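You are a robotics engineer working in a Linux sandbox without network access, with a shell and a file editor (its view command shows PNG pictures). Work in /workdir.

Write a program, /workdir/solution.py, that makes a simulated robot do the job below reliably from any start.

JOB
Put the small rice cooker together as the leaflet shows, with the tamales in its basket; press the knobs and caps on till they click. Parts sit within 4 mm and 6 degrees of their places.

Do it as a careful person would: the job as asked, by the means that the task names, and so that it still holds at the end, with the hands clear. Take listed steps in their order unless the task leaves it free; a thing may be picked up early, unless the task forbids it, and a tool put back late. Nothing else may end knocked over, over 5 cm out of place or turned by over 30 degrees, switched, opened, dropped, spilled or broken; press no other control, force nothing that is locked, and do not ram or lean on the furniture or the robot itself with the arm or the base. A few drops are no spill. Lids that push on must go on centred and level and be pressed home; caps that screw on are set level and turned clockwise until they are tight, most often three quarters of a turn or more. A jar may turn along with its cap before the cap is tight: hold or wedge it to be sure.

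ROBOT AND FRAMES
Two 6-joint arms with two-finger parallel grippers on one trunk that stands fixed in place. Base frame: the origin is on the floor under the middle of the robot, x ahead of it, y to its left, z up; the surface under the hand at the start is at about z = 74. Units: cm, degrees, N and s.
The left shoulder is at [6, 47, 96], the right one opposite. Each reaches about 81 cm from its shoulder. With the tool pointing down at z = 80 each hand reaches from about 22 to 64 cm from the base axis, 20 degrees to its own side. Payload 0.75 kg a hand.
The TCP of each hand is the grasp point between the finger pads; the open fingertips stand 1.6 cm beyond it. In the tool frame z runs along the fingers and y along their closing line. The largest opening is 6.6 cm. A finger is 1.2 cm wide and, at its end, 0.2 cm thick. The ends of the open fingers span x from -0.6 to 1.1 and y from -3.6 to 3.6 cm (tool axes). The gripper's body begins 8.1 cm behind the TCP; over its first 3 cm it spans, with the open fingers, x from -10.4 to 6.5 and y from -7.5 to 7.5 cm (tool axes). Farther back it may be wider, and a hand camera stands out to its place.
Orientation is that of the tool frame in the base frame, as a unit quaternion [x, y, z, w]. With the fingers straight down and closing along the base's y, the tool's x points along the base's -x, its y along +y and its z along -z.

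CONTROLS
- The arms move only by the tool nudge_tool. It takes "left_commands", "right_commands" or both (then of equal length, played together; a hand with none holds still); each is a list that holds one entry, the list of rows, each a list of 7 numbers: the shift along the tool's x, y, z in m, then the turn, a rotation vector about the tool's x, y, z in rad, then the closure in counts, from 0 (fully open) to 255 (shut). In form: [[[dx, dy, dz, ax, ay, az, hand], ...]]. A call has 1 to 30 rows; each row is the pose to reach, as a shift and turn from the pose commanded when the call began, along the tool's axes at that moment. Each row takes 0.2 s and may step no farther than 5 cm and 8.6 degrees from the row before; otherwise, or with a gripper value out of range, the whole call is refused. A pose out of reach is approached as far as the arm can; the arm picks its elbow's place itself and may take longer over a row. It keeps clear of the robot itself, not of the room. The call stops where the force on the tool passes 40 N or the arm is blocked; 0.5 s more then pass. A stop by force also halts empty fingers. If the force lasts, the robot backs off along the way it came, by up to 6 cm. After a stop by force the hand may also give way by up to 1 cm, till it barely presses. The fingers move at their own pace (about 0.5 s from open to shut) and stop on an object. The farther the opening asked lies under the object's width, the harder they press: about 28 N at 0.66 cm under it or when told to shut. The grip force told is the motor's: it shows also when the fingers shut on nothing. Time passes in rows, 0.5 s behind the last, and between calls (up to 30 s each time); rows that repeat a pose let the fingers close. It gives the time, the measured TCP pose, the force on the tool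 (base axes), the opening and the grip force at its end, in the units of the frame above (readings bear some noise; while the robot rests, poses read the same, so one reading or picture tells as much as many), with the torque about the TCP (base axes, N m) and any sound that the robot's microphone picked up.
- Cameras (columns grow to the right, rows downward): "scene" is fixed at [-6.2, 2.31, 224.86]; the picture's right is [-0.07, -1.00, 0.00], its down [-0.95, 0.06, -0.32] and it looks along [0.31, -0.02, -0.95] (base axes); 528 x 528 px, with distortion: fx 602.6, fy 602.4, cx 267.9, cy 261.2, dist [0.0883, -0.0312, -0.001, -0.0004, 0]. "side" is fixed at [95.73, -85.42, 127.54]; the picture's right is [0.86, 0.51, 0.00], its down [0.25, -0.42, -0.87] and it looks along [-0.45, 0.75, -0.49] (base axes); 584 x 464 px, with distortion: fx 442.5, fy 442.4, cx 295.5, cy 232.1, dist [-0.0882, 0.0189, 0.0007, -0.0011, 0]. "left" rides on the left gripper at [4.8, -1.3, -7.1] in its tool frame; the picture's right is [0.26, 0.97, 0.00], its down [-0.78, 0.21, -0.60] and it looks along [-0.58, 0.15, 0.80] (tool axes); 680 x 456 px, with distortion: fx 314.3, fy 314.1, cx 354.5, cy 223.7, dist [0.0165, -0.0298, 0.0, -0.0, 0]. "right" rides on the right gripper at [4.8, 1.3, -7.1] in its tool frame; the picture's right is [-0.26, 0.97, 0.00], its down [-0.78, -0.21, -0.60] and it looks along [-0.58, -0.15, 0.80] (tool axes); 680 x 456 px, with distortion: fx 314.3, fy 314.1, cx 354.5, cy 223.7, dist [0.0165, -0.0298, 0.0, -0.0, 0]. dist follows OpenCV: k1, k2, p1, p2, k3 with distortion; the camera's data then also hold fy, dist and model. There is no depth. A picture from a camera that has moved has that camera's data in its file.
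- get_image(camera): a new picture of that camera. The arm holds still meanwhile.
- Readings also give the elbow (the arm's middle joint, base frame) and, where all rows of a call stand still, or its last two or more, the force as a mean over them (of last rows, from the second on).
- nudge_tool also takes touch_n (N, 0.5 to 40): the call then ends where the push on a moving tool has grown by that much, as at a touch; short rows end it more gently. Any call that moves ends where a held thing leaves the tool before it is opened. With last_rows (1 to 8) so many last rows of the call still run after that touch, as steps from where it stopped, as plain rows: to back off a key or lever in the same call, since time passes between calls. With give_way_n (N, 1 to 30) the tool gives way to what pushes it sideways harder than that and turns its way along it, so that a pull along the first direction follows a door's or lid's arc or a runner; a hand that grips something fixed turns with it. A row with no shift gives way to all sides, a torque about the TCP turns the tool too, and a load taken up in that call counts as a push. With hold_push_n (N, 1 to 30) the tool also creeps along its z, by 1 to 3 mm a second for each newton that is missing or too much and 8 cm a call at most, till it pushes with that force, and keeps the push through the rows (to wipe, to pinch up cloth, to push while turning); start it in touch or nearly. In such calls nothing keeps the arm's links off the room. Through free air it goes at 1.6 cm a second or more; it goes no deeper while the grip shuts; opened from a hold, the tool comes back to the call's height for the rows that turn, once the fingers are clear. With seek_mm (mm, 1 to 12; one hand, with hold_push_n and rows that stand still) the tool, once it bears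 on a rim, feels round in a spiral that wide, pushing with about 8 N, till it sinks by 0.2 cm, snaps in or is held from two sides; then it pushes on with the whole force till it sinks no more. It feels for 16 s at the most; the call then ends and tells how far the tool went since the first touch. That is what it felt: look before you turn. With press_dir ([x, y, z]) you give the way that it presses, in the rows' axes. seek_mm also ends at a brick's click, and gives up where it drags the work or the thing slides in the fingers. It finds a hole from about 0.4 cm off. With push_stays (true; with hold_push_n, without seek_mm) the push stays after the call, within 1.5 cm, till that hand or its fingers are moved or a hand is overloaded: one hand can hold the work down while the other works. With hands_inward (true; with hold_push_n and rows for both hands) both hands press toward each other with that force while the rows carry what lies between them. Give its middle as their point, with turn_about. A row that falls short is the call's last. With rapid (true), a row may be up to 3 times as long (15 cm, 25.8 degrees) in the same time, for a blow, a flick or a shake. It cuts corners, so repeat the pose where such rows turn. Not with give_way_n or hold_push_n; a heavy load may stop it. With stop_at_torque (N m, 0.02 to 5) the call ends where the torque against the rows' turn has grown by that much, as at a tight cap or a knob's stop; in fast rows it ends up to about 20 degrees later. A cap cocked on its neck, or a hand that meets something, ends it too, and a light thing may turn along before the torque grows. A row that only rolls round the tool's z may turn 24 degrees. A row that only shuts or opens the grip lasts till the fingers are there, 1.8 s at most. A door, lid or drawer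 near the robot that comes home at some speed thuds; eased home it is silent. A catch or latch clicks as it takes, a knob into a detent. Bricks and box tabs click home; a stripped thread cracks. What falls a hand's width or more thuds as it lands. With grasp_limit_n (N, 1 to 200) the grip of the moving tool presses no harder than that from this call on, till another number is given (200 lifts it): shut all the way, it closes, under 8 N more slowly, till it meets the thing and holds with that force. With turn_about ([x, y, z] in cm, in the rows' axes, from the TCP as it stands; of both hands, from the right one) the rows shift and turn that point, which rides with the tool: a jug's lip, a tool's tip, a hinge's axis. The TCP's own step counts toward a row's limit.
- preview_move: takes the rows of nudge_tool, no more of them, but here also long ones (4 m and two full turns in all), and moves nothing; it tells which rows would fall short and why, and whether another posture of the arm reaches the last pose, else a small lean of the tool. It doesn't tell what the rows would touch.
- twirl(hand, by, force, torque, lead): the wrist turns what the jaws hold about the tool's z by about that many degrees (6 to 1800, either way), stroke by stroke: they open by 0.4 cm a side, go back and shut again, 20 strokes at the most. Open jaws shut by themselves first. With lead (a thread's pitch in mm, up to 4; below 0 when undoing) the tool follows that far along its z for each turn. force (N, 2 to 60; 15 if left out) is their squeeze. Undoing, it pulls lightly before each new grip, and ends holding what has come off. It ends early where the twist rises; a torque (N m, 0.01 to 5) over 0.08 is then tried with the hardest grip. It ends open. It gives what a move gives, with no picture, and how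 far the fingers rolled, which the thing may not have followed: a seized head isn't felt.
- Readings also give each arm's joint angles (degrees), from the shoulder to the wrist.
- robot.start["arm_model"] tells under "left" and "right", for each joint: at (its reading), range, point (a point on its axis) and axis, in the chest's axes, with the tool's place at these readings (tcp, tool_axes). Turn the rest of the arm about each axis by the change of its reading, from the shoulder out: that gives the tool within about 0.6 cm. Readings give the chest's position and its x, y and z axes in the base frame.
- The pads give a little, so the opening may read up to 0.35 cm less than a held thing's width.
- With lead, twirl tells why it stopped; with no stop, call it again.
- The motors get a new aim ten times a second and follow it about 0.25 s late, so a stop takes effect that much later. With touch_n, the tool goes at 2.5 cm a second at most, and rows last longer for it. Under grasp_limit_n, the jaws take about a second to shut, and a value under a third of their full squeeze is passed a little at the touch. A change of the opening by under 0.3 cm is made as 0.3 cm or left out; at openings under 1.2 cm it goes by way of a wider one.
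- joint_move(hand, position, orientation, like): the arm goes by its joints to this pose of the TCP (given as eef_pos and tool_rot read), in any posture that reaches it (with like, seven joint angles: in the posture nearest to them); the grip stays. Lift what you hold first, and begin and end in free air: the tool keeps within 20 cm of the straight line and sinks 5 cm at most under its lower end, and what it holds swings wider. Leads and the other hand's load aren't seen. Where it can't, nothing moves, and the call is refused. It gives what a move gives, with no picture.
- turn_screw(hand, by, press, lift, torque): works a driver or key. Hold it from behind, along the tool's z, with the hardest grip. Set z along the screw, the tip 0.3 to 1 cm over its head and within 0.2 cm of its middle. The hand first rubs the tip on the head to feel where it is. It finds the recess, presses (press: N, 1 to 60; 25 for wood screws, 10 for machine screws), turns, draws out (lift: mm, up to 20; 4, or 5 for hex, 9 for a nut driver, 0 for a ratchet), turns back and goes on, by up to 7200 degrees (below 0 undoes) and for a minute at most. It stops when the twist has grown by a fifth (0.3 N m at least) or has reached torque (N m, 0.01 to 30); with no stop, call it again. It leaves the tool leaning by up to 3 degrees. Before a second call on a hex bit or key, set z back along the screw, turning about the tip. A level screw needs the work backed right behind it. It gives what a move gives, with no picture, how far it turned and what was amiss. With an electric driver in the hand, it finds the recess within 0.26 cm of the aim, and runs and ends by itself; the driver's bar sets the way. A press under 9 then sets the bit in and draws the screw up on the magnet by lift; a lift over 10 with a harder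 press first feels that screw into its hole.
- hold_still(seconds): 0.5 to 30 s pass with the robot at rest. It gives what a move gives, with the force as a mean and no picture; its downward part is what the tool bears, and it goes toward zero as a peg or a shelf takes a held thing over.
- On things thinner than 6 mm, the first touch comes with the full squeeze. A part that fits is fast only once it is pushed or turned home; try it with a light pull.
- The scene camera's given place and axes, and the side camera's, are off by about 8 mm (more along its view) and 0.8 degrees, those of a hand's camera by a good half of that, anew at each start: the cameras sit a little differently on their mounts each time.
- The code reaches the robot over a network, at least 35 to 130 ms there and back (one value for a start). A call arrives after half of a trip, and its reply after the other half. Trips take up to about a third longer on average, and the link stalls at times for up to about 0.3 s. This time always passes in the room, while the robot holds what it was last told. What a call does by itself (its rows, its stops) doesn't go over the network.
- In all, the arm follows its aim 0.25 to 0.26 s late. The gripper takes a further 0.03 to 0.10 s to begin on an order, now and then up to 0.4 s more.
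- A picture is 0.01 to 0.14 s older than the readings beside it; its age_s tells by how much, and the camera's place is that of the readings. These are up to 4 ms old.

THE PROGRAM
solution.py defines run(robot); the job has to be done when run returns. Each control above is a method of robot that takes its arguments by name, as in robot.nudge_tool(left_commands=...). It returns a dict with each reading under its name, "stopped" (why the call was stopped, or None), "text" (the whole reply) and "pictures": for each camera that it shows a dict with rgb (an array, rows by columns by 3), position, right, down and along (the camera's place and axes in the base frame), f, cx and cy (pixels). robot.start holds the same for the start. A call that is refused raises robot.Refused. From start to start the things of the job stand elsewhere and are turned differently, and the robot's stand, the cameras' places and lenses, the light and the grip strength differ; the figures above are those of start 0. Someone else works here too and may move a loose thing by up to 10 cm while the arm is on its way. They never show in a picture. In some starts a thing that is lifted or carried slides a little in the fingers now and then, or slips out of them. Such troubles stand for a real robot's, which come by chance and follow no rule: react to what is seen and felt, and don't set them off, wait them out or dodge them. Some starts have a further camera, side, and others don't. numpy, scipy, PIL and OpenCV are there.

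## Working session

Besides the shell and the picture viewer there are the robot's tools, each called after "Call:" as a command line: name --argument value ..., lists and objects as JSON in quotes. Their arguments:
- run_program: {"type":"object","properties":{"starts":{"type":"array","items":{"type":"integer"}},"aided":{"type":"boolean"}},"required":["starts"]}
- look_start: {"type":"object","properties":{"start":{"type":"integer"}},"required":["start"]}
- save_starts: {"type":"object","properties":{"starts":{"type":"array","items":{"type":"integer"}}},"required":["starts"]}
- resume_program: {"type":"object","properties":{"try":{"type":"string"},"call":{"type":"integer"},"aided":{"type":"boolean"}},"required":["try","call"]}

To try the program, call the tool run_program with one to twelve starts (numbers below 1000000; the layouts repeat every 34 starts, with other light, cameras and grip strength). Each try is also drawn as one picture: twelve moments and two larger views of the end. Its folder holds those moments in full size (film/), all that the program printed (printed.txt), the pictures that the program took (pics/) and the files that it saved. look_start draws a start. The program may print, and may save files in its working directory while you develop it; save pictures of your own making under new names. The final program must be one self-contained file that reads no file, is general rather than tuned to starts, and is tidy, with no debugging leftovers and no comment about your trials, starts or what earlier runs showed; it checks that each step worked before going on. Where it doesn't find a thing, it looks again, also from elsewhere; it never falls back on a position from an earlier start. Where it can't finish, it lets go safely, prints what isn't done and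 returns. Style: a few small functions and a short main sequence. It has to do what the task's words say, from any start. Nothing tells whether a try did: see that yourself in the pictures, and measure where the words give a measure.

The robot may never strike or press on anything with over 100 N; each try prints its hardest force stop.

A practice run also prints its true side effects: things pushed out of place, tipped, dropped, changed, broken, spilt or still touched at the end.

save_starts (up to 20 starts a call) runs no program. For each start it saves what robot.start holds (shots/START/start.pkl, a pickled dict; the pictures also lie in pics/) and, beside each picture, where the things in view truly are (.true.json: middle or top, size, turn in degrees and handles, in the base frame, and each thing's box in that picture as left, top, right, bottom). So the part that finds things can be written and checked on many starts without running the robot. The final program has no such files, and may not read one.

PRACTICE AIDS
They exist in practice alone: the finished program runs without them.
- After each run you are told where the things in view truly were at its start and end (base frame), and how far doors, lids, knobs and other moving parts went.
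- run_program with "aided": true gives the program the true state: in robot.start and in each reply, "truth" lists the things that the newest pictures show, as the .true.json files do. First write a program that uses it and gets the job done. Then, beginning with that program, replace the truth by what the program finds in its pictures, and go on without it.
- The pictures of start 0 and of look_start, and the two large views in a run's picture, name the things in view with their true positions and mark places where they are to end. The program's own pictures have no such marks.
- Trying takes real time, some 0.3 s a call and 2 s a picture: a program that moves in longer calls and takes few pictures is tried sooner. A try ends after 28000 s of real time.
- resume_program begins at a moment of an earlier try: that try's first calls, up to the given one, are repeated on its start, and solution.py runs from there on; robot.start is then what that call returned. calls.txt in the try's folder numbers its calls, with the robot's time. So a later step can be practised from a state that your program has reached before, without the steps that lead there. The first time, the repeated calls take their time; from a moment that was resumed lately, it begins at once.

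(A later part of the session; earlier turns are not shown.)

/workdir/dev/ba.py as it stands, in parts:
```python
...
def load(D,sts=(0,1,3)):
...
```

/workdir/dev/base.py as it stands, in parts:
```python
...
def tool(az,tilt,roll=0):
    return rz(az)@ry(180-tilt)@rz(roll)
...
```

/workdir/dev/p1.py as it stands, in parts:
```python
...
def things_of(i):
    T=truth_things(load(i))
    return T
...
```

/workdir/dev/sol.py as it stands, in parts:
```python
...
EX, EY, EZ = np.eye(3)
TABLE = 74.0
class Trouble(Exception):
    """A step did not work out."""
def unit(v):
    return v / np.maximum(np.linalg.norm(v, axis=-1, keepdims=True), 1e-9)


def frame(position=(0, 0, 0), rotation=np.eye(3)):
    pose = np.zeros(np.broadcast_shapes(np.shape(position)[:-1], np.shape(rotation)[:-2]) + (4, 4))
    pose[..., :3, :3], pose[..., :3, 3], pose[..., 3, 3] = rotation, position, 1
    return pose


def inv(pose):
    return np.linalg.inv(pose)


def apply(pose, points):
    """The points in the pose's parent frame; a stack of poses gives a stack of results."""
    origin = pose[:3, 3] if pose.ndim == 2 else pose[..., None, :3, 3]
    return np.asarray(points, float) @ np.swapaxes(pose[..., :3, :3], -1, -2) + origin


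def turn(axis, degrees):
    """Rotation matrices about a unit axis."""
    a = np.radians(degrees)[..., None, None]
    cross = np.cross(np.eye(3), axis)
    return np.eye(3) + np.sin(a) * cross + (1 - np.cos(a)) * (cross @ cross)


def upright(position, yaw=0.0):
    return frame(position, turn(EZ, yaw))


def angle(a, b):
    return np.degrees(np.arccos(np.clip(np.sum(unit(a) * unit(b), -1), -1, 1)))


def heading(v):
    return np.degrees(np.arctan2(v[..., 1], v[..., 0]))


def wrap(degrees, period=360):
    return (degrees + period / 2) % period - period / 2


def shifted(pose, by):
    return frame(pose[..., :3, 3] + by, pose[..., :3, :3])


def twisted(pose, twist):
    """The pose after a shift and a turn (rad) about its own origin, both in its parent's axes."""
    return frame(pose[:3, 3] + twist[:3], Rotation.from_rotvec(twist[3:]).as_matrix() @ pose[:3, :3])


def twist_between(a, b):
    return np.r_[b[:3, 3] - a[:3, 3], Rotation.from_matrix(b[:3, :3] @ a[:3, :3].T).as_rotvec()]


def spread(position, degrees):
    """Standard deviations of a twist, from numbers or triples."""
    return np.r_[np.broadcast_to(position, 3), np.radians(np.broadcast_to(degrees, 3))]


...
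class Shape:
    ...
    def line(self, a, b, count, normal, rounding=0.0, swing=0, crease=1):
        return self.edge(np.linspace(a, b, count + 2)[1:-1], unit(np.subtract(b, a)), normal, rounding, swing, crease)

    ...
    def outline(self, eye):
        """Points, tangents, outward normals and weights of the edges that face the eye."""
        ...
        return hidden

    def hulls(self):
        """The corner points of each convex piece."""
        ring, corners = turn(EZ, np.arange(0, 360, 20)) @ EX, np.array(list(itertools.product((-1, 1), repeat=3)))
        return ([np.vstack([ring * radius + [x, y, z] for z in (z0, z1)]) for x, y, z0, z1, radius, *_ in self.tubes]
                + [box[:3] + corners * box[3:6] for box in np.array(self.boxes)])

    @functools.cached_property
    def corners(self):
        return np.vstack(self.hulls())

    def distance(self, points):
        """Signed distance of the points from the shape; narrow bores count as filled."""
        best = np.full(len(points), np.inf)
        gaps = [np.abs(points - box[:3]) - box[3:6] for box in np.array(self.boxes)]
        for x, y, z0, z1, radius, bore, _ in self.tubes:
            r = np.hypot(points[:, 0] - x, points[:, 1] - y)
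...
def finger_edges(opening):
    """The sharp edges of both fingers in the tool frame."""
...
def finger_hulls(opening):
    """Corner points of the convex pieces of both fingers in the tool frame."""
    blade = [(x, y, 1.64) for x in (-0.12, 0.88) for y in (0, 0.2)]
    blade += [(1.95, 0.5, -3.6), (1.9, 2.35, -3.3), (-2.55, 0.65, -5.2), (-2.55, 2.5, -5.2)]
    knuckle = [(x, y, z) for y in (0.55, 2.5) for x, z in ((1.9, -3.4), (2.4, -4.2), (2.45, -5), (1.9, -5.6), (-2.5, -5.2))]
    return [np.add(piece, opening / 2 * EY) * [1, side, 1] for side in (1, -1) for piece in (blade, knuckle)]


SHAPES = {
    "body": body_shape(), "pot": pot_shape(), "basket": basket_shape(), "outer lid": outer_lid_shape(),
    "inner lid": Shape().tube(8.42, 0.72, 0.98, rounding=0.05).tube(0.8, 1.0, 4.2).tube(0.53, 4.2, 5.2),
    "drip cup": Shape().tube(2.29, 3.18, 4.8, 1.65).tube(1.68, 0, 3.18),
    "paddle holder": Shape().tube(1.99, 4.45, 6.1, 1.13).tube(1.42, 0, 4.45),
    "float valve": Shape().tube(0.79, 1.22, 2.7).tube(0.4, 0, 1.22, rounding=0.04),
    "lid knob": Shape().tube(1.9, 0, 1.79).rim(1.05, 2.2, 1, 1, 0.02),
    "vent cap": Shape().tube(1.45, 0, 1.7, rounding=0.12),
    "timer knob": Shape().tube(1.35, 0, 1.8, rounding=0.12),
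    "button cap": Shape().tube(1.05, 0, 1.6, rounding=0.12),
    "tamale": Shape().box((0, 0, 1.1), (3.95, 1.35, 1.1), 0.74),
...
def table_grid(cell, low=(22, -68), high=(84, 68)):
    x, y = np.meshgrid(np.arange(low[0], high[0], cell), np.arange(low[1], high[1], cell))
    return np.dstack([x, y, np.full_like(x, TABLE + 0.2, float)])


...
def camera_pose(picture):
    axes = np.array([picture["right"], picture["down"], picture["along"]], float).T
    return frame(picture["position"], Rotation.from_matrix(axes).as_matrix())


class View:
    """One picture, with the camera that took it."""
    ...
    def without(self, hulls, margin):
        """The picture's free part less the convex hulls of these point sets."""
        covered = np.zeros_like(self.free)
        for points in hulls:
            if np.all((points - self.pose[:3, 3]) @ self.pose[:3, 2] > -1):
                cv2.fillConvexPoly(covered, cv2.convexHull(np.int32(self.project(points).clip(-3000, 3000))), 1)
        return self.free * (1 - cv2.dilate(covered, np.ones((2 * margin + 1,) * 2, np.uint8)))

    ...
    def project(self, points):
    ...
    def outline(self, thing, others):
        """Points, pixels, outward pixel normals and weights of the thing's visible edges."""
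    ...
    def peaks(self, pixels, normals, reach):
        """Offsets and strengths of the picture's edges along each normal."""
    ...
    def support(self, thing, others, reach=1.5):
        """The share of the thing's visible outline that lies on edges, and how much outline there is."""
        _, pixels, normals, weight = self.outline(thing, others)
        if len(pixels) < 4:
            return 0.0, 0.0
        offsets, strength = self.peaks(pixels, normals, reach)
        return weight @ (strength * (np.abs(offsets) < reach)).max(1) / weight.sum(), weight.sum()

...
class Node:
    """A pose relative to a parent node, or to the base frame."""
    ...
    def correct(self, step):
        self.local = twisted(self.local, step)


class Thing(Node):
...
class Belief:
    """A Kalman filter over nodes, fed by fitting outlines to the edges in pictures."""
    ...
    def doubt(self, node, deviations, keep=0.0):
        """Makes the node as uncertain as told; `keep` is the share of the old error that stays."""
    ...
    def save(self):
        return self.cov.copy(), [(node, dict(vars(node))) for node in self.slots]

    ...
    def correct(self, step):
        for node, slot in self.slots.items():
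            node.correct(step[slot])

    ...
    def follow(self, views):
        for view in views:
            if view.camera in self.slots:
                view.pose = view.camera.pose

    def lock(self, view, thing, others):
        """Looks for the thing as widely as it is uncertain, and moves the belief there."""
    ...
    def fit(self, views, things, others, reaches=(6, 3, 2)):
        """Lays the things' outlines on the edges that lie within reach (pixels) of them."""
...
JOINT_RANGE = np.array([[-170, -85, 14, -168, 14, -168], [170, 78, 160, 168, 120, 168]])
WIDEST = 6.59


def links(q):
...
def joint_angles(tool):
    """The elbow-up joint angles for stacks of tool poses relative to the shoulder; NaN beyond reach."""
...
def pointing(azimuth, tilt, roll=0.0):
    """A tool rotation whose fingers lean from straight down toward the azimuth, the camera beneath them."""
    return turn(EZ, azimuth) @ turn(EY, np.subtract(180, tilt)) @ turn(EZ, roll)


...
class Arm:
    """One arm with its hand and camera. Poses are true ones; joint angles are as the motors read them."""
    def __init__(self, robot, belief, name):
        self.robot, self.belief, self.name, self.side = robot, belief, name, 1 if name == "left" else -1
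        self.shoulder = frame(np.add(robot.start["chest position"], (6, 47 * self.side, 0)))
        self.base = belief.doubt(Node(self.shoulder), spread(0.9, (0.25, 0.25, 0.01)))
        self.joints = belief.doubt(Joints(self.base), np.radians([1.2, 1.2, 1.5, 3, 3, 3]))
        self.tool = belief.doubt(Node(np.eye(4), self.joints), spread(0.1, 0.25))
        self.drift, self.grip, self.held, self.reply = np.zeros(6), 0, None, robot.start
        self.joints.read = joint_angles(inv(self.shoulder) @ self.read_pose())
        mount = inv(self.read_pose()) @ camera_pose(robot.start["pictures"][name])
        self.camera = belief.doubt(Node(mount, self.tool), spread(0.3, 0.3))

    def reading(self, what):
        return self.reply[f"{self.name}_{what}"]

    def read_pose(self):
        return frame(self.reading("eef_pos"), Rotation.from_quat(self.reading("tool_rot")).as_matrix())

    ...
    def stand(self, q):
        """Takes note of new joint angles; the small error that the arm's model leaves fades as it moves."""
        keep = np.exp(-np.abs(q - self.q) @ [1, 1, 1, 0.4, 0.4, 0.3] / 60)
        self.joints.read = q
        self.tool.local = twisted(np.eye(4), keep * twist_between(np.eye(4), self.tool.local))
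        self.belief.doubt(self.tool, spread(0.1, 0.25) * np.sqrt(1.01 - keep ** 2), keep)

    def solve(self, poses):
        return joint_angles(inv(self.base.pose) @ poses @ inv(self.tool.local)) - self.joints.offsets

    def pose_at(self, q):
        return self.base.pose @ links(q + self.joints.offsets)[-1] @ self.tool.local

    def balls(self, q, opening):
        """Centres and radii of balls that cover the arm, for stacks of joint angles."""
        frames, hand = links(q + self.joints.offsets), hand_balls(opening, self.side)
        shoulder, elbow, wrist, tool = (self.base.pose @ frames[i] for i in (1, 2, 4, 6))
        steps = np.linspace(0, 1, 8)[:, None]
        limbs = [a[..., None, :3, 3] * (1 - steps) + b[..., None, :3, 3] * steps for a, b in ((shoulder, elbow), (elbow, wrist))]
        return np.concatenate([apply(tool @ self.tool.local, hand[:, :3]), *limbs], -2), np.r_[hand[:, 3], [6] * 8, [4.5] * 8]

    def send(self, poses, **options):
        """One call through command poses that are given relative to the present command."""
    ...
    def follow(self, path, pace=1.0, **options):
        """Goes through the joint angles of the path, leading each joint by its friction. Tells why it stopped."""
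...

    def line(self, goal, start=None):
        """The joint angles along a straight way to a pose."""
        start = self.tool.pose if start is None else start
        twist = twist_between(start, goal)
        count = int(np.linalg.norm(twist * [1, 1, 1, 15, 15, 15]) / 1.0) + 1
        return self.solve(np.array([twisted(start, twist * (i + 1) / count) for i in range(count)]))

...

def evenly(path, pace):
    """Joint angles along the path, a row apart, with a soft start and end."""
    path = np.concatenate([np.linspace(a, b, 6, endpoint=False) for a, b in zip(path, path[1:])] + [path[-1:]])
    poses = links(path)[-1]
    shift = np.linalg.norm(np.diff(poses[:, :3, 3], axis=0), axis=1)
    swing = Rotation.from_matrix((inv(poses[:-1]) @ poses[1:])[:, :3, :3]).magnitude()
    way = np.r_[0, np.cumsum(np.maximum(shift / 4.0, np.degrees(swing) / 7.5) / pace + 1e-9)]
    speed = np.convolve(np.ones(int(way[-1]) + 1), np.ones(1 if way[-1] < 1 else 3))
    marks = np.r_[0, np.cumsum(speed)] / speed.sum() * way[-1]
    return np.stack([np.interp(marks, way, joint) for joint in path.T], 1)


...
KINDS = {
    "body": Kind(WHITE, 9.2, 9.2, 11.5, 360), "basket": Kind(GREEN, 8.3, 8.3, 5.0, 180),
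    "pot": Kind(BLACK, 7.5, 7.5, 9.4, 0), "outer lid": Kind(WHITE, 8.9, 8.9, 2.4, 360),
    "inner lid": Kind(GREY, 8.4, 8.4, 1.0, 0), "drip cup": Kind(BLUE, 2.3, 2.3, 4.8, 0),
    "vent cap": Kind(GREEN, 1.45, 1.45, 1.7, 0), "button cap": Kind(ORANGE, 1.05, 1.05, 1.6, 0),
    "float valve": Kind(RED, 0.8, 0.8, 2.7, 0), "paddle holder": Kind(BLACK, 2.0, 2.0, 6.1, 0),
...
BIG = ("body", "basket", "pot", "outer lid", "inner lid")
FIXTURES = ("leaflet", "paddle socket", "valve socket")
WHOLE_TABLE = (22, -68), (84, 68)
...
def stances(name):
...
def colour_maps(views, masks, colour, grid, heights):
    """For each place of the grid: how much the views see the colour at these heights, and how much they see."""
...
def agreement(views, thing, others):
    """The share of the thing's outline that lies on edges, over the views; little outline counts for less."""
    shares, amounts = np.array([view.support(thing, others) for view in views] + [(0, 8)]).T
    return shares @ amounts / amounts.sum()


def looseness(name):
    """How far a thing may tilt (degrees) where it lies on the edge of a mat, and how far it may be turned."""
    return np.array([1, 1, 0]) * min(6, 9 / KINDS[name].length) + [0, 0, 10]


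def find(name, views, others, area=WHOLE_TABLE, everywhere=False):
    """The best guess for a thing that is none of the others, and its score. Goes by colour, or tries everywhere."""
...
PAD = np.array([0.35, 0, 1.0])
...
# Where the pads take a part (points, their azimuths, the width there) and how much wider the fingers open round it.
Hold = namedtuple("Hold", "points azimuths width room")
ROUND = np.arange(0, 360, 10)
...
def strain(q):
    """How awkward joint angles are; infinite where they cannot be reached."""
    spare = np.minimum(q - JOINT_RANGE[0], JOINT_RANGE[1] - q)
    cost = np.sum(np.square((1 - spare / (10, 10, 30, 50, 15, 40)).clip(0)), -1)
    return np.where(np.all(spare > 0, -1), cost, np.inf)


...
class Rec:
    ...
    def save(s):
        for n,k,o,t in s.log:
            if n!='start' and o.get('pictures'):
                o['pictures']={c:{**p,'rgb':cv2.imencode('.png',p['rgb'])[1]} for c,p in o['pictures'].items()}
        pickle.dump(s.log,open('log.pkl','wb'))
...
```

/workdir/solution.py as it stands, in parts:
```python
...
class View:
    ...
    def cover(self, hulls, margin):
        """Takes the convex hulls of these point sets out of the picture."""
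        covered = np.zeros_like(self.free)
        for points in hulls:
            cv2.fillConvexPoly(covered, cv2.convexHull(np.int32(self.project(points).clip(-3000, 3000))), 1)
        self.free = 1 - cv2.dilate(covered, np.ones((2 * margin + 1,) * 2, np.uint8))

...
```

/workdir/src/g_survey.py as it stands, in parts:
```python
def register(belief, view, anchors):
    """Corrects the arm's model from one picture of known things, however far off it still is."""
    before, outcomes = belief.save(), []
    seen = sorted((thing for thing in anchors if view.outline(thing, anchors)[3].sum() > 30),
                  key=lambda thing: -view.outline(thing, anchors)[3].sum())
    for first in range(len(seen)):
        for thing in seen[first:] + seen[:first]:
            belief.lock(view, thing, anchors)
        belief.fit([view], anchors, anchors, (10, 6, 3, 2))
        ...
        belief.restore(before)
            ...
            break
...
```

```bash
cd /workdir; python - <<'E'
p='/workdir/src/c_vision.py'; s=open(p).read()
s=s.replace('''    @functools.cached_property
    def colours(self):''','''    def cover(self, centres, radii):
        """Takes the balls out of the picture's free part."""
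        offsets = centres - self.pose[:3, 3]
        depth, distance = offsets @ self.pose[:3, 2], np.linalg.norm(offsets, axis=1)
        ahead = depth > 0.5 * distance
        sizes = (self.focal[0] * radii * distance)[ahead] / depth[ahead] ** 2 + 3
        for pixel, size in zip(self.project(centres[ahead]), sizes):
            cv2.circle(self.free, np.int32(pixel), int(size), 0, -1)

    def fineness(self, thing):
        """How much wider than usual the thing's edges scatter in this picture, because it is near."""
        nearest = np.linalg.norm(apply(thing.pose, thing.shape.corners) - self.pose[:3, 3], axis=1).min()
        return float(np.clip(self.focal[0] / nearest / 22, 1, 2))

    @functools.cached_property
    def colours(self):''')
s=s.replace('''        offsets, strength = self.peaks(pixels, normals, reach)
        return weight''','''        reach *= self.fineness(thing)
        offsets, strength = self.peaks(pixels, normals, reach)
        return weight''')
open(p,'w').write(s)

p='/workdir/src/e_arm.py'; s=open(p).read()
old=s[s.index("    def line(self, goal"):s.index("def evenly(")]
new='''    def line(self, goal):
        """The joint angles along a straight way to a pose."""
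        start = self.tool.pose
        twist = twist_between(start, goal)
        count = int(np.linalg.norm(twist * [1, 1, 1, 15, 15, 15])) + 1
        path = self.solve(np.array([twisted(start, twist * (i + 1) / count) for i in range(count)]))
        if not np.all((path > JOINT_RANGE[0] - 6) & (path < JOINT_RANGE[1] + 6)):
            raise Trouble(f"the {self.name} arm cannot reach there")
        return path

    def go(self, path, pace=1.0):
        if self.follow(path, pace):
            raise Trouble(f"the {self.name} arm was stopped: {self.reply['stopped']}")

    def settle(self, goal, within=0.12, pace=0.4):
        """Goes straight to a pose, and then takes out what the soft joints leave over."""
        for _ in range(3):
            if np.linalg.norm(twist_between(self.tool.pose, goal) * [1, 1, 0.7, 6, 6, 6]) > within:
                self.go(self.line(goal), pace)

    def set_fingers(self, opening, **options):
        self.grip = float(np.clip(255 * (1 - opening / WIDEST), 0, 255))
        self.send([np.eye(4)] * 2, **options)

    @property
    def opening(self):
        return self.reading("opening")


'''
s=s.replace(old,new)
s=s.replace("        self.drift, self.grip, self.held","        self.pinch = belief.doubt(Node(frame(PAD), self.tool), spread(0.1, 1))\n        self.drift, self.grip, self.held")
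s=s.replace("WIDEST = 6.59\n","WIDEST = 6.59\nPAD = np.array([0.35, 0, 1.0])\n")
open(p,'w').write(s)
E
git init -q . 2>/dev/null; printf 'runs\nshots\nv\npics\nstart0\n*.pkl\n__pycache__\n' > .gitignore
rm src/g_survey.py
cat > src/g_plan.py <<'E'
# ---------------------------------------------------------------- planning

BACK_OFF = 5.0
ROUND = np.arange(0, 360, 10)

# Where the pads can take a part: points and their azimuths, the width there, and how much wider the fingers let go.
Hold = namedtuple("Hold", "points azimuths width room")
Move = namedtuple("Move", "cost arm grasp target final")


def round_hold(height, radius):
    return Hold(np.tile((0, 0, height), (len(ROUND), 1)), ROUND, 2 * radius, 1.6)


def wall_hold(height, radius, thickness):
    points = turn(EZ, ROUND) @ (radius, 0, height)
    return Hold(np.vstack([points, points]), np.r_[ROUND + 90, ROUND - 90], thickness, 2.2)


HOLDS = {
    "timer knob": round_hold(1.2, 1.35), "button cap": round_hold(1.15, 1.05), "vent cap": round_hold(1.15, 1.45),
    "lid knob": round_hold(1.15, 1.9), "float valve": round_hold(2.35, 0.79), "drip cup": round_hold(4.35, 2.29),
    "paddle holder": round_hold(5.6, 1.99), "paddle": round_hold(8.0, 0.9), "inner lid": round_hold(2.6, 0.8),
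    "outer lid": round_hold(3.55, 1.7), "pot": wall_hold(8.5, 7.4, 0.2), "basket": wall_hold(3.7, 8.245, 0.25),
    "body": wall_hold(9.8, 8.46, 1.48),
    "tamale": Hold(np.array([(x, 0, 1.4) for x in (0, -1, 1, -2, 2) * 2]), np.repeat([0, 180], 5), 2.7, 0.8),
}


def grasps(name):
    """All tool poses, in the part's frame, in which it can be held, and how little each is liked."""
    hold, tilts = HOLDS[name], np.arange(-175, 180, 5)[:, None]
    poses = frame(hold.points, pointing(hold.azimuths, tilts)) @ frame(-PAD)
    costs = np.square((tilts - 20) / 70) + (name == "tamale") * 0.05 * np.square(hold.points[:, 0])
    return poses.reshape(-1, 4, 4), costs.ravel()


def gaps(centres, radii, things, floor=TABLE + 0.4):
    """For stacks of balls: the least distance, up to 3 cm, from the things, the table, the wall and the platform."""
    points, shape = centres.reshape(-1, 3), centres.shape[:-1]
    (x, y, z), radii = points.T, np.broadcast_to(radii, shape).ravel()
    least = np.minimum(np.min([z - floor, 62.5 - y, np.maximum(x - 20, z - 84)], 0) - radii, 3)
    for thing in things:
        corners, reach = apply(thing.pose, thing.shape.corners), radii[:, None] + 3
        near = np.all((points > corners.min(0) - reach) & (points < corners.max(0) + reach), 1)
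        if near.any():
            least[near] = np.minimum(least[near], thing.shape.distance(apply(inv(thing.pose), points[near])) - radii[near])
    return least.reshape(shape).min(-1)


def strain(q):
    """How awkward joint angles are; infinite where they cannot be reached."""
    spare = np.minimum(q - JOINT_RANGE[0], JOINT_RANGE[1] - q)
    cost = np.sum(np.square((1 - spare / (10, 10, 30, 50, 15, 40)).clip(0)), -1)
    return np.where(np.all(spare > 0, -1), cost, np.inf)


def lowest(name, pose):
    return apply(pose, SHAPES[name].corners)[:, 2].min()


def grasp_costs(arm, name, pose, holds, rise, things):
    """For a part at a pose: the cost of each grasp, with room to lift the part and to back off."""
    tools = pose @ holds
    ways = [tools, shifted(tools, rise * EZ), tools @ frame(-2 * EZ), tools @ frame(-BACK_OFF * EZ)]
    cost, least = np.where(tools[:, 2, 2] < -0.2, 0.0, np.inf), np.full(len(tools), 3.0)
    for way in ways:
        ok = np.isfinite(cost)
        cost[ok] = np.maximum(cost[ok], strain(arm.solve(way[ok])))
    floor = min(lowest(name, pose), TABLE + 0.4)
    for way, part in zip(ways, (pose, shifted(pose, rise * EZ), pose, pose)):
        ok = np.isfinite(cost) & (least > 0.1)
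        if ok.any():
            centres, radii = arm.balls(arm.solve(way[ok]), HOLDS[name].width + HOLDS[name].room)
            radii -= 0.2 * (radii < 0.3)
            least[ok] = np.minimum(least[ok], gaps(centres, radii, [*things, Thing(name, part)], floor))
    return np.where(least > 0.1, cost + 2 * np.square((1 - least / 0.7).clip(0)), np.inf)


def best_move(arms, name, holds, first, targets, rise, things):
    """The cheapest way to one of the (pose, cost) targets, given each arm's cost for taking up each grasp."""
    best = Move(np.inf, None, None, None, True)
    for (target, extra), (arm, costs) in itertools.product(sorted(targets, key=lambda t: t[1]), zip(arms, first)):
        ok = np.flatnonzero(costs + extra < best.cost)
        if len(ok):
            total = costs[ok] + extra + grasp_costs(arm, name, target, holds[ok], rise, things)
            if total.min() < best.cost:
                best = Move(total.min(), arm, holds[ok[total.argmin()]], target, True)
    return best


def plan(arms, part, lift, targets, rise, things, rests):
    """The next move for a part: straight to a target or, where that is awkward, to a rest on the table."""
    (holds, dislike), name = grasps(part.name), part.name
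    first = [dislike + grasp_costs(arm, name, part.pose, holds, lift, things) for arm in arms]
    best = best_move(arms, name, holds, first, targets, rise, things)
    if best.cost < 3.0 + min(extra for _, extra in targets):
        return best
    last = [dislike + np.min([extra + grasp_costs(arm, name, target, holds, rise, things) for target, extra in targets], 0)
            for arm in arms]
    for count, rest in enumerate(rests):
        onward = best_move(arms, name, holds, last, [(rest, 2.0)], 2, things).cost
        if onward < best.cost:
            move = best_move(arms, name, holds, first, [(rest, onward)], 2, things)
            best = move._replace(final=False) if move.cost < best.cost else best
        if best.cost < 2.5 + np.min(first) + np.min(last) + 0.01 * count:
            break
    if best.arm is None:
        raise Trouble(f"no arm can take the {name} to its place")
    return best


def route(arm, goal, clearance):
    """Joint angles by which the arm gets to those of the goal clear of everything, or None."""
    ends = np.array([arm.q, goal])
    poses, room = arm.pose_at(ends), clearance(ends)

    @functools.cache
    def clear(a, b):
        q = np.linspace(a, b, int(np.abs(np.subtract(a, b)) @ [1, 1, 0.8, 0.3, 0.4, 0.2] / 1.2) + 2)
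        away = np.linalg.norm(arm.pose_at(q)[:, None, :3, 3] - poses[:, :3, 3], axis=2)
        return np.all(clearance(q) > np.minimum((room - 0.15 + 0.15 * away).min(1), 1.8))

    stops = []
    for pose in poses:
        inward = unit((arm.shoulder[:3, 3] - pose[:3, 3]) * [1, 1, 0])
        q = arm.solve(shifted(pose, np.array([up * EZ + back * inward for up in (3, 7, 12, 18, 25) for back in (0, 5, 12)])))
        stops.append([()] + [(tuple(stop),) for stop in q[np.isfinite(strain(q))]])
    ways = [(tuple(arm.q), *a, *b, tuple(goal)) for a, b in itertools.product(*stops)]
    for way in sorted(ways, key=lambda way: np.linalg.norm(np.diff(way, axis=0), axis=1).sum() + 8 * len(way)):
        if clear(*way[:2]) and clear(*way[-2:]) and clear(*way[len(way) // 2 - 1:][:2]):
            return np.array(way[1:])
E
rm src/h_plan.py
cat > src/h_cell.py <<'E'
# ---------------------------------------------------------------- the robot at its table

# Spots for the left hand (mirrored for the right): x, y, z, azimuth and tilt.
REST, TUCKED = (22, 28, 106, -45, 0), (7, 19, 104, -88, 0)
TOUR = ((34, 20, 102, -45, 10), (20, 16, 102, -20, 0), (38, 6, 103, -10, 15), (45, 22, 104, -85, 15),
        (52, 42, 102, -40, 0), (36, 48, 101, -80, 10), (22, 46, 101, 0, 0))
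SURE, FAIR = 0.4, 0.3


def spot(arm, x, y, z, azimuth, tilt):
    return joint_angles(inv(arm.shoulder) @ frame((x, y * arm.side, z), pointing(azimuth * arm.side, tilt)))


class Cell:
    """The two arms, the things on the table and the belief that ties them together."""

    def __init__(self, robot):
        self.robot, self.belief, self.things, self.wood = robot, Belief(), [], None
        self.arms = [Arm(robot, self.belief, name) for name in ("left", "right")]
        self.overhead = self.belief.doubt(Node(camera_pose(robot.start["pictures"]["scene"])), spread(1, 0.8))
        self.random = np.random.default_rng(0)

    def named(self, name):
        return [thing for thing in self.things if thing.name == name]

    def others(self, thing):
        return [other for other in self.things if other is not thing]

    def partner(self, arm):
        return self.arms[arm is self.arms[0]]

    def clearance(self, arm, q):
        """For stacks of joint angles: how far the arm and its load keep from everything."""
        centres, radii = arm.balls(q, arm.opening)
        if arm.held:
            skin = arm.held.shape.edges[arm.held.shape.edges[:, 9] < 1][::2]
            points = apply(arm.pose_at(q) @ inv(arm.tool.pose) @ arm.held.pose, skin[:, :3])
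            centres, radii = np.concatenate([centres, points], 1), np.r_[radii, skin[:, 9]]
        partner, sizes = self.partner(arm).balls(self.partner(arm).q, WIDEST)
        apart = np.linalg.norm(centres[:, :, None] - partner[sizes > 1.5], axis=3) - sizes[sizes > 1.5] - radii[:, None]
        return np.minimum(gaps(centres, radii, self.others(arm.held)), apart.min((1, 2)) - 3)

    def travel(self, arm, goal):
        """Takes the arm to these joint angles, round whatever is in the way."""
        if not np.isfinite(goal).all():
            raise Trouble(f"the {arm.name} arm cannot reach there")
        if np.abs(goal - arm.q).max() > 2:
            way = route(arm, goal, functools.partial(self.clearance, arm))
            if way is None:
                raise Trouble(f"the {arm.name} arm has no clear way")
            for stop in way:
                arm.go([stop])

    def withdraw(self, arm):
        self.travel(arm, spot(arm, *REST))

    def view(self, arm=None, align=False):
        """A new picture from a hand or from overhead, less the arms. `align` fits the camera's mount to the fingers."""
        name = arm.name if arm else "scene"
        view = View(self.robot.get_image(camera=name)["pictures"][name], arm.camera if arm else self.overhead)
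        if align:
            fingers = Thing("fingers", np.eye(4), arm.tool, finger_edges(arm.opening))
            self.belief.lock(view, fingers, [])
            self.belief.fit([view], [fingers], [])
        for seen in self.arms:
            if seen is arm:
                view.free = view.without([apply(arm.tool.pose, hull) for hull in finger_hulls(arm.opening)], 5)
            else:
                view.cover(*seen.balls(seen.q, seen.opening))
        return view

    def register(self, view):
        """Corrects the arm's model from one picture of known things, however far off it still is."""
        belief, things, before, outcomes = self.belief, self.things, self.belief.save(), []
        belief.follow([view])
        amounts = {thing: view.outline(thing, things)[3].sum() for thing in things if thing.name in BIG}
        seen = sorted((thing for thing in amounts if amounts[thing] > 30), key=lambda thing: -amounts[thing])
        for first in range(len(seen)):
            for thing in seen[first:] + seen[:first]:
                belief.lock(view, thing, things)
            belief.fit([view], seen, things, (10, 6, 3, 2))
            shares, sizes = np.array([view.support(thing, things) for thing in seen]).T
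            outcomes.append((shares @ sizes / (sizes.sum() + 8), belief.save()))
            belief.restore(before)
            if outcomes[-1][0] > 0.55:
                break
        share, state = max(outcomes, key=lambda outcome: outcome[0], default=(0, before))
        belief.restore(state if share > 0.42 else before)
        belief.follow([view])
        return share > 0.42

    def discover(self, name, views, least, slack=0.3, **where):
        """Adds the thing to the known ones if the views show it."""
        thing, score = find(name, views, self.things, **where)
        note("find", name, round(score, 2))  # DBG
        if score > least:
            self.things.append(self.belief.doubt(thing, spread((slack, slack, 0.2), looseness(name) * (0.5, 0.5, 0.3))))
        return score > least

    def survey(self):
        """Calibrates the arms against the big parts on a tour of the table, and finds everything in its pictures."""
        belief, shots = self.belief, []
        for arm in self.arms:
            arm.go([spot(arm, *REST)])
            arm.go([spot(arm, *TUCKED)])
        overhead = self.view()
        for name in BIG:
            self.discover(name, [overhead], SURE, 5)
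        belief.fit([overhead], self.things, self.things, (3, 2))
        for arm in self.arms:
            for place in (REST, *TOUR, REST):
                arm.go([spot(arm, *place)])
                if place in TOUR:
                    view = self.view(arm, align=True)
                    shots.append((arm, arm.q, view, self.register(view)))
        for name in BIG:
            if not self.named(name):
                self.discover(name, [view for *_, view, good in shots if good], SURE)
        for arm, q, view, _ in shots:
            now = arm.q
            arm.stand(q)
            self.register(view)
            arm.stand(now)
        belief.fit([overhead], self.things, self.things, (3, 2))
        views = [overhead] + [view for *_, view, _ in shots]
        self.discover("leaflet", views, FAIR, area=((64, -36), (86, 50)), everywhere=True)
        for name in (*KINDS, "tamale", "tamale"):
            if name == "tamale" or name != "leaflet" and not self.named(name):
                self.discover(name, views, SURE if name in FIXTURES else FAIR)
        masks = [view.without([apply(t.pose, hull) for t in self.things for hull in t.shape.hulls()], 2) for view in views]
        self.wood = colour_maps(views, masks, ((-0.1, 0, -0.05), (0.6, 0.12, 0.15)), table_grid(1), [0])

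    def track(self, views, thing, node, tries=1):
        """Fits the thing in the views, from several starts within the node's doubt. Tells how well it fits."""
        belief, before, outcomes = self.belief, self.belief.save(), []
        for attempt in range(tries):
            if attempt:
                slot = belief.slots[node]
                node.correct(self.random.multivariate_normal(np.zeros(6), belief.cov[slot, slot]))
            if attempt != 1:
                for view in views:
                    belief.lock(view, thing, self.things)
            belief.fit(views, [thing], self.things, (12, 7, 4, 2.5))
            outcomes.append((agreement(views, thing, self.things), belief.save()))
            belief.restore(before)
            if outcomes[-1][0] > 0.55:
                break
        share, state = max(outcomes, key=lambda outcome: outcome[0])
        belief.restore(state if share > FAIR else before)
        belief.follow(views)
        return share

    def refresh(self, views):
        """Fits everything that the views show near where it is believed to be."""
        for thing in self.things:
            if thing.parent is None:
                self.belief.doubt(thing, spread((0.03, 0.03, 0.005), (0.02, 0.02, 0.1 * (KINDS[thing.name].period > 0))), 1)
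        self.belief.follow(views)
        seen = [thing for thing in self.things
                if thing.name != "leaflet" and max(view.support(thing, self.things, 4)[0] for view in views) > SURE]
        self.belief.fit(views, seen, self.things, (6, 3, 2))

    def attach(self, thing, parent, deviations):
        """From now on the thing moves with this node."""
        thing.local = inv(parent.pose) @ thing.pose if parent else thing.pose
        thing.parent = parent
        self.belief.doubt(thing, deviations * ([1] * 5 + [KINDS[thing.name].period > 0]) + 1e-3)

    def search(self, thing):
        """Finds a thing that is not where it was, from more and more places."""
        last, views = thing.pose[:3, 3], []
        self.things.remove(thing)
        stops = sorted(itertools.product(self.arms, TOUR), key=lambda stop: np.linalg.norm(
            apply(stop[0].pose_at(spot(stop[0], *stop[1])), (-10, 0, 25))[:2] - last[:2]))
        try:
            for count, (arm, place) in enumerate(stops, 1):
                self.withdraw(self.partner(arm))
                self.travel(arm, spot(arm, *place))
                views.append(self.view(arm))
                self.refresh(views[-1:])
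                if count in (2, 4, 8, len(stops)):
                    area = (np.maximum(last[:2] - 14, WHOLE_TABLE[0]), last[:2] + 14) if count < 8 else WHOLE_TABLE
                    found, score = find(thing.name, views, self.things, area)
                    note("search", thing.name, count, round(score, 2))  # DBG
                    if score > (SURE if count < 8 else FAIR):
                        thing.parent, thing.local = None, found.pose
                        self.attach(thing, None, spread(0.3, looseness(thing.name) * (0.5, 0.5, 0.3)))
                        return
        finally:
            self.things.append(thing)
        raise Trouble(f"the {thing.name} is nowhere to be seen")

    def rests(self, part):
        """Poses in which the part can be put down on a level, free place for a new grasp; its own place first."""
        kind, others, grid = KINDS[part.name], self.others(part), table_grid(1)
        wood = self.wood[..., 0] / (self.wood[..., 1] + 1e-6)
        disc = cv2.getStructuringElement(cv2.MORPH_ELLIPSE, (2 * int(kind.length + 2) + 1,) * 2)
        bare, mat = (cv2.erode(np.uint8(zone & (self.wood[..., 1] > 0.005)), disc) > 0 for zone in (wood > 0.45, wood < 0.25))
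        grid[..., 2] = TABLE + 0.4 * mat
        places = grid[::3, ::3][((bare | mat) & (grid[..., 0] > 31 + kind.length / 2))[::3, ::3]]
        rim = turn(EZ, ROUND) @ EX * kind.length + EZ * 4
        places = places[gaps(places[:, None] + np.vstack([rim, 4 * EZ]), 1.0, others) > 2]
        places = list(places[np.argsort(np.linalg.norm(places[:, :2] - (35, 0), axis=1))][:40])
        if part.parent is None and part.pose[2, 2] > 0.99:
            places.insert(0, part.pose[:3, 3])
        return [upright(place, yaw) for place in places for yaw in range(0, 360, 40 if kind.period else 60)]
E
cat > src/i_job.py <<'E'
# ---------------------------------------------------------------- the job

# A part, the one that bears it and its place on that, its turn against the body, how deep it goes in,
# and the push that it needs.
Step = namedtuple("Step", "name base offset yaw depth click")
STEPS = (
    Step("timer knob", "body", (-2.6, -12.9, 4.04), 0, 0.9, True),
    Step("button cap", "body", (2.6, -12.9, 4.04), 0, 0.9, True),
    Step("pot", "body", (0, 0, 3.6), 0, 7.9, False),
    Step("basket", "pot", (0, 0, 8.66), 0, 0.8, False),
    Step("tamale", "basket", (0, 4.26, 1.0), 0, 0.5, False),
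    Step("tamale", "basket", (0, -4.26, 1.0), 0, 0.5, False),
    Step("tamale", "basket", (0, 0, 1.0), 0, 0.5, False),
    Step("inner lid", "basket", (0, 0, 4.28), 0, 0.8, False),
    Step("outer lid", "inner lid", (0, 0, 0.2), 0, 3.0, False),
    Step("float valve", "outer lid", (-5.5, 0, 1.18), 0, 1.25, False),
    Step("vent cap", "outer lid", (5.5, 0, 2.4), 0, 1.2, True),
    Step("lid knob", "inner lid", (0, 0, 4.2), 0, 1.0, True),
    Step("paddle holder", "body", (9.3, -8.4, 3.95), 0, 4.45, False),
    Step("drip cup", "body", (-9.3, -8.4, 5.22), 0, 3.2, False),
    Step("paddle", "paddle holder", (0, 0, 0.3), 47.9, 5.8, False),
)


def seat(cell, step):
    """Where the part belongs, going by where the part that bears it now is."""
    base, body = cell.named(step.base)[0], cell.named("body")[0]
    axes = body.pose[:3, :3]
    if step.base in ("basket", "outer lid"):
        axes = axes @ turn(EZ, wrap(heading((inv(body.pose) @ base.pose)[:3, 0]), KINDS[step.base].period))
    return frame(base.pose[:3, 3], axes) @ upright(step.offset, step.yaw)


def variants(step):
    """The (pose in the seat, cost) in which the part may be let go."""
    turns = [upright((0, 0, 0), yaw) for yaw in range(0, 360, KINDS[step.name].period or 10)]
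    if step.name != "tamale":
        return [(pose, 0.0) for pose in turns]
    return [(frame((0, 0, drop + 0.011 * abs(lean)), turn(EX, lean)) @ pose, abs(lean) / 12 + drop)
            for pose in turns for lean in range(-21, 22, 7) for drop in (0.15, 0.6)]


def misfit(part, goal):
    """The part's offset from the goal, its tilt and its turn against it."""
    local, period = inv(goal) @ part.pose, KINDS[part.name].period
    return local[:3, 3], angle(local[:3, 2], EZ), wrap(heading(local[:3, 0]), period) if period else 0.0


def tool_goal(arm, target, rise=0.0):
    """The tool pose that brings the held part, as it now sits in the fingers, over the target."""
    part, target = arm.held, shifted(target, rise * EZ)
    held = inv(arm.tool.pose) @ part.pose
    if not KINDS[part.name].period:
        target = target @ upright((0, 0, 0), heading((arm.grasp @ held)[:3, 0]))
    return target @ inv(held)


def pick(cell, part, move, lift):
    arm, hold, belief = move.arm, HOLDS[part.name], cell.belief
    cell.withdraw(cell.partner(arm))
    for room in (3.0, 2.0, hold.room):
        opening = min(hold.width + room, WIDEST)
        centres, radii = arm.balls(arm.solve(part.pose @ move.grasp), opening)
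        if gaps(centres, radii, cell.things, 0) > 0.4:
            break
    arm.set_fingers(opening)
    cell.travel(arm, arm.solve(part.pose @ move.grasp @ frame(-BACK_OFF * EZ)))
    for back in (0.0, 0.0):
        view = cell.view(arm)
        share = cell.track([view], part, part, 2)
        check("pick", cell, part, share, [view])  # DBG
        if share < FAIR:
            arm.settle(arm.tool.pose @ frame(-BACK_OFF * EZ), 1)
            cell.search(part)
            raise Trouble(f"the {part.name} had moved")
        cell.refresh([view])
        arm.settle(part.pose @ move.grasp, 0.15)
    arm.set_fingers(0, grasp_limit_n=5 if part.name == "tamale" else 200)
    note("grip", arm.opening, arm.reading("finger_force"))  # DBG
    if abs(arm.opening - hold.width + 0.15) > 0.45:
        raise Trouble(f"the fingers missed the {part.name}")
    aside = apply(inv(arm.tool.pose) @ part.pose @ move.grasp, PAD)[1]
    arm.pinch.local, arm.held, arm.grasp = frame(PAD), part, move.grasp
    cell.attach(part, arm.pinch, spread(0.02, 0.1))
    part.local = shifted(part.local, -aside * EY)
    belief.doubt(arm.pinch, spread((0.15, 0.06, 0.15), 1.5))
    arm.go(arm.line(shifted(arm.tool.pose, lift * EZ)), 0.4)
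    examine(cell, arm, [cell.view(arm)])


def examine(cell, arm, views):
    """Sees how the part sits in the fingers."""
    part = arm.held
    cell.belief.doubt(arm.pinch, spread((0.15, 0.03, 0.15), (1.5, 2.5, 1.5)), 1)
    share = cell.track(views, part, arm.pinch, 4)
    cell.refresh(views)
    check("held", cell, part, share, views)  # DBG
    if share < FAIR or arm.opening < HOLDS[part.name].width - 0.7:
        raise Trouble(f"the {part.name} has slipped")


def watch(cell, arm):
    """Takes a hand to where its camera sees the whole cooker."""
    x, y, _ = cell.named("body")[0].pose[:3, 3]
    cell.travel(arm, spot(arm, x - 13, y * arm.side + 22, 105, -62, 30))


def press(arm, force, seek=None):
    down = arm.read_pose()[:3, :3].T @ -EZ
    options = {"seek_mm": seek} if seek else {}
    arm.send([np.eye(4)] * (3 if seek else 8), hold_push_n=force, press_dir=down.tolist(), **options)
    note("press", arm.reply["text"])  # DBG


def place(cell, step, move, variant):
    arm, part, base = move.arm, move.arm.held, cell.named(step.base)[0]
    cell.travel(arm, arm.solve(tool_goal(arm, seat(cell, step) @ variant, step.depth + 1.5)))
    watch(cell, cell.partner(arm))
    for rise in (step.depth + 0.6, step.depth + 0.4):
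        views = [cell.view(arm), cell.view(cell.partner(arm))]
        share = cell.track(views, base, cell.named("body")[0], 2)
        examine(cell, arm, views)
        check("over", cell, part, share, views, step)  # DBG
        arm.settle(tool_goal(arm, seat(cell, step) @ variant, rise), 0.1)
    if step.name == "tamale":
        arm.settle(tool_goal(arm, seat(cell, step) @ variant), 0.2)
    else:
        if step.depth > 2:
            arm.go(arm.line(tool_goal(arm, seat(cell, step) @ variant, step.depth - 1)), 0.2)
            check("in", cell, part, 0, [], step)  # DBG
            arm.go(arm.line(tool_goal(arm, seat(cell, step) @ variant, 0.6)), 0.3)
        check("before", cell, part, 0, [], step)  # DBG
        press(arm, 28 if step.click else 4, 4 if step.click else None)
    check("down", cell, part, 0, [cell.view(arm)], step)  # DBG
    let_go(cell, arm, cell.named("body")[0], seat(cell, step) @ upright((0, 0, 0), heading(variant[:3, 0])))
    views = [cell.view(arm), cell.view(cell.partner(arm))]
    share = cell.track(views, part, part, 4)
    cell.refresh(views)
    check("placed", cell, part, share, views, step)  # DBG


def let_go(cell, arm, parent, pose):
    part, arm.held = arm.held, None
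    part.parent, part.local = None, pose
    cell.attach(part, parent, spread(0.25, 2))
    arm.set_fingers(HOLDS[part.name].width + HOLDS[part.name].room)
    arm.go(arm.line(arm.tool.pose @ frame(-BACK_OFF * EZ)), 0.4)


def set_down(cell, move):
    arm, part = move.arm, move.arm.held
    cell.travel(arm, arm.solve(tool_goal(arm, move.target, 2)))
    examine(cell, arm, [cell.view(arm)])
    arm.settle(tool_goal(arm, move.target, 0.4), 0.2)
    press(arm, 3)
    let_go(cell, arm, None, move.target)


def fit_part(cell, step, part):
    for _ in range(3):
        goal, ways = seat(cell, step), variants(step)
        lift = 4.5 if part.name == "paddle" else 2.0
        move = plan(cell.arms, part, lift, [(goal @ pose, cost) for pose, cost in ways], step.depth + 1.5,
                    cell.others(part), cell.rests(part))
        note("plan", step.name, move.arm.name, round(move.cost, 2), move.final, "tilt", angle(move.grasp[:3, 2], -EZ).round())  # DBG
        try:
            pick(cell, part, move, lift)
        except Trouble as trouble:
            print(trouble)
            if "moved" in str(trouble):
                continue
            raise
        if move.final:
            return place(cell, step, move, inv(goal) @ move.target)
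        set_down(cell, move)
E
cat > dev/dbg.py <<'E'
NAMES={'small cooker body':'body','small inner pot':'pot','steamer basket':'basket','rice paddle':'paddle'}
STATE={'robot':None,'n':0,'truth':[]}
def note(*a):
    r=STATE['robot']; print('[%d]'%(len(r.log)-1+STATE.get('base',0) if r else 0),*a)
def dbg_draw(view,things,focus):
    im=view.rgb[:,:,::-1].copy(); im[view.free==0]=im[view.free==0]//4*3+np.uint8([40,0,0])
    for t in things:
        _,px,n,w=view.outline(t,things)
        for p,ww in zip(px,w): cv2.circle(im,tuple(np.int32(p*16)),12,(255,0,255) if t is focus else (0,255,255),-1,cv2.LINE_AA,4)
    return im[::-1,::-1]
def true_of(thing):
    L=STATE['robot'].log; c=apply(thing.pose,(0,0,KINDS[thing.name].height/2 if thing.name!='inner lid' else 2.6))
    for n,k,o,t in L[::-1]:
        m=[x for x in o.get('truth') or [] if NAMES.get(x['name'],x['name'])==thing.name]
        if m:
            x=min(m,key=lambda x:np.linalg.norm(c-x['centre'])); p=np.array(x['centre'])
            if thing.name=='body': p=p+turn(EZ,x['yaw'])@[.15,2.7,0]
            return p,c,x
    return None,c,None
def check(tag,cell,part,share,views,step=None):
    p,c,x=true_of(part); s=''
    if step:
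        o,t,y=misfit(part,seat(cell,step)); s+=' off %s t%.1f y%.1f'%(o,t,y)
    if p is not None and views:
        ref=cell.named(step.base if step else 'body')[0]; pb,cb,xb=true_of(ref)
        if pb is not None: s+=' | err %s T%.0f'%((c-cb)-(p-pb),x['tilt'])+(' z%.1f'%(x['foot_top_z'][0]-xb['foot_top_z'][0]) if step else '')
    if part.parent and part.parent is not cell.named('body')[0]:
        w=twist_between(frame(PAD),part.parent.local); s+=' hand %s %s'%(w[:3],np.degrees(w[3:]).round(1))
    note(tag,part.name,'%.2f'%share,s)
    if views:
        STATE['n']=len(STATE['robot'].log)-1+STATE.get('base',0)
        cv2.imwrite('d%03d_%s.jpg'%(STATE['n'],tag),np.hstack([dbg_draw(v,cell.things,part) for v in views if v.rgb.shape[0]==456]))
def checkpoint(cell,name,extra=None):
    r=cell.robot; cell.robot=None; keep=[a.reply for a in cell.arms]
    for a in cell.arms: a.robot=None; a.reply={k:v for k,v in a.reply.items() if k!='pictures'}
    import io
    class P(pickle.Pickler):
        def persistent_id(s,o):
            if isinstance(o,type) and o.__name__ in('Cell','Arm','Joints','Node','Thing','Belief'): return ('c',o.__name__)
            if isinstance(o,Shape): return ('s',[k for k,v in SHAPES.items() if v is o][0])
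    with open('ck_%s.pkl'%name,'wb') as f: P(f).dump((cell,len(r.log)-1+STATE.get('base',0),extra))
    cell.robot=r
    for a in cell.arms: a.robot=r
    note('checkpoint',name,'t=%.0f'%max(a.reply['t'] for a in cell.arms))
def restore(path,robot):
    class U(pickle.Unpickler):
        def persistent_load(s,i): return globals()[i[1]] if i[0]=='c' else SHAPES[i[1]]
    cell,STATE['base'],extra=U(open(path,'rb')).load(); cell.robot=robot
    for a in cell.arms: a.robot=robot
    return cell,extra
E
cat > dev/m1.py <<'E'
def run(robot):
    r=Rec(robot); STATE['robot']=r
    try:
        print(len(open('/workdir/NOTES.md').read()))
    except Exception as e: print('noread',e)
    try:
        cell=Cell(r); cell.survey(); checkpoint(cell,'0')
        for i,step in enumerate(STEPS[:4]):
            part=[t for t in cell.named(step.name) if t.parent is None][0]
            fit_part(cell,step,part); checkpoint(cell,str(i+1))
    except Exception: traceback.print_exc(file=__import__('sys').stdout)
    r.save()
E
cat > dev/p3.py <<'E'
"""offline: plans and routes on the true layouts, with an ideal arm"""
from p1 import *
import sol
sol.note=lambda *a:None
def ideal(i):
    c=Cell(R); c.things=things_of(i)
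    for t in c.things:
        if t.tilt>45:
            st=stances(t.name)[1]; t.local=upright((*t.raw['centre'][:2],t.raw['foot_top_z'][0]),0)@st.pose
    c.things.append(Thing('leaflet',frame((max(67,c.named('body')[0].pose[0,3]+18),22,74),turn(EY,28.6))))
    c.wood=np.ones(table_grid(1).shape[:2]+(2,),np.float32)
    for a in c.arms:
        a.joints.read=spot(a,*REST); a.reply=dict(a.reply)
        def go(path,pace=1,a=a): a.joints.read=path[-1]; a.n=getattr(a,'n',0)+1
        a.go=go
    return c
def sim(i):
    c=ideal(i); out=[]; t0=time.time()
    for step in STEPS:
        ps=[t for t in c.named(step.name) if t.parent is None]
        if not ps:
            out.append(step.name+'?'); c.things.append(Thing(step.name,seat(c,step))); continue
        part=ps[0]; s=step.name[:2]+step.name[-1]+':'
        try:
          for k in range(3):
            goal=seat(c,step); lift=4.5 if part.name=='paddle' else 2
            m=plan(c.arms,part,lift,[(goal@p,x) for p,x in variants(step)],step.depth+1.5,c.others(part),c.rests(part)); a=m.arm
            s+='%s%.1f'%(a.name[0].upper(),m.cost)+('' if m.final else '>')
            c.withdraw(c.partner(a)); a.reply[a.name+'_opening']=min(6.59,HOLDS[part.name].width+HOLDS[part.name].room)
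            c.travel(a,a.solve(part.pose@m.grasp@frame(-BACK_OFF*EZ))); a.settle(part.pose@m.grasp)
            a.held,a.grasp=part,m.grasp; c.attach(part,a.pinch,spread(.1,1)); a.settle(shifted(a.tool.pose,lift*EZ))
            c.travel(a,a.solve(tool_goal(a,m.target,step.depth+1.5 if m.final else 2)))
            if m.final:
                try: watch(c,c.partner(a))
                except Trouble: s+='(nowatch)'
            a.settle(tool_goal(a,m.target)); a.held=None; c.attach(part,c.named('body')[0] if m.final else None,spread(.1,1)); a.settle(a.tool.pose@frame(-BACK_OFF*EZ))
            if m.final: break
        except Trouble as e:
            s+=' FAIL(%s)'%e
            for a in c.arms: a.held=None; a.joints.read=spot(a,*REST)
        part.parent,part.local=None,seat(c,step); c.attach(part,c.named('body')[0],spread(.1,1)); out.append(s)
    print(i,' '.join(out),'moves',sum(a.n for a in c.arms),'%.0fs'%(time.time()-t0),flush=True)
if __name__=='__main__':
    for i in sys.argv[1:]: sim(int(i))
E
python build.py -m rec.py dbg.py; cd dev; export OMP_NUM_THREADS=1; (timeout 500 python p3.py 0 1 2 3 4 > o1 2>&1 &  timeout 500 python p3.py 5 7 10 12 13 > o2 2>&1; wait); cat o1 o2
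```

```text
0 tib:L0.0 bup:L0.1 pot: FAIL(no arm can take the pot to its place) bat:R0.0 tae:L2.8 tae:L1.7 tae:L2.0 ind:R0.2 oud:L0.4 fle:L0.1 vep:R0.2 lib:L0.2 par:R0.0 drp:R1.2 FAIL(the right arm has no clear way) pae:R0.3 moves 128 17s
1 tib:R0.0 bup:L0.1 pot:L4.0> FAIL(the left arm has no clear way) bat:R0.0 tae:L2.9 tae:L1.7 tae:L1.7 ind:R0.1 oud:L0.5 fle:L0.2 vep:R0.1 lib:L0.2 par:R0.0 drp:R0.4 FAIL(the right arm has no clear way) pae:R0.1 moves 130 18s
2 tib:R0.0 bup:L4.1>R0.1 pot:L1.4 bat:R0.0 tae: FAIL(no arm can take the tamale to its place) tae:L1.2 tae:L1.0 ind:R0.0 oud:L0.1 fle:L0.1 vep:R0.3 lib:L0.0 par:R0.4 FAIL(the right arm has no clear way) drp:R0.0 pae:R0.1 moves 133 34s
3 tib:L0.0 bup:L0.2 pot: FAIL(no arm can take the pot to its place) bat:R0.1 tae:L2.6 tae:L1.9 tae:L2.1 ind:R0.4 oud:L0.3 fle:L0.1 vep:R0.3 lib:L0.2 par:R0.0 drp:L0.9 pae:R0.2 moves 134 14s
4 tib:R0.1 bup:L0.1 pot: FAIL(no arm can take the pot to its place) bat:R0.4 tae:L4.2 tae: FAIL(no arm can take the tamale to its place) tae: FAIL(no arm can take the tamale to its place) ind:R0.6 oud:L0.5 fle:L0.2 vep:R0.9 lib:L0.3 par:R0.0 drp:R2.0>L0.0 pae:R0.3 moves 117 15s
5 tib:R0.0 bup:L0.1 pot: FAIL(no arm can take the pot to its place) bat:R0.0 tae:L2.5 tae:L2.2 tae:L1.7 ind:R0.0 oud:L0.3 fle:L0.1 vep:R0.2 lib:L0.2 par:R0.1 FAIL(the right arm has no clear way) drp:R1.0 FAIL(the right arm has no clear way) pae:R0.1 moves 123 17s
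7 tib:R0.0 bup:L2.4> FAIL(the left arm has no clear way) pot:L1.5 bat:R0.0 tae:L1.2 tae:L1.8 tae:L1.4 ind:R0.0 oud:L0.3 fle: FAIL(no arm can take the float valve to its place) vep: FAIL(no arm can take the vent cap to its place) lib:L0.1 par:R0.3 drp:R0.0 pae:R0.1 moves 117 61s
10 tib:L0.4 bup:L0.1 pot:L2.3 bat:R0.0 tae:L2.5 tae:L1.6 tae:L1.9 ind:R0.1 oud:L0.3 fle:L0.2 vep:R0.2 lib:L0.2 par:L0.0 drp:L0.2 FAIL(the left arm has no clear way) pae:R0.1 moves 141 18s
12 tib:L0.0 bup:L0.1 pot: FAIL(no arm can take the pot to its place) bat:R2.5 tae:L3.3 tae:L2.2 tae:L2.3 ind:R0.4 oud:L1.3 fle:L1.3 vep:R0.3 lib:L0.2 par:R0.0 drp:R2.0>L0.0 pae:R0.1 moves 139 17s
13 tib:L0.0 bup:L0.2 pot: FAIL(no arm can take the pot to its place) bat:R0.1 tae:L3.5 tae:L2.4 FAIL(the left arm has no clear way) tae:L5.0>L2.6 ind:R0.4 oud:L0.5 fle:L0.2 vep:R0.3 lib:L0.2 par:R0.0 drp:R2.0>L0.0 pae:R0.1 moves 143 21s
```

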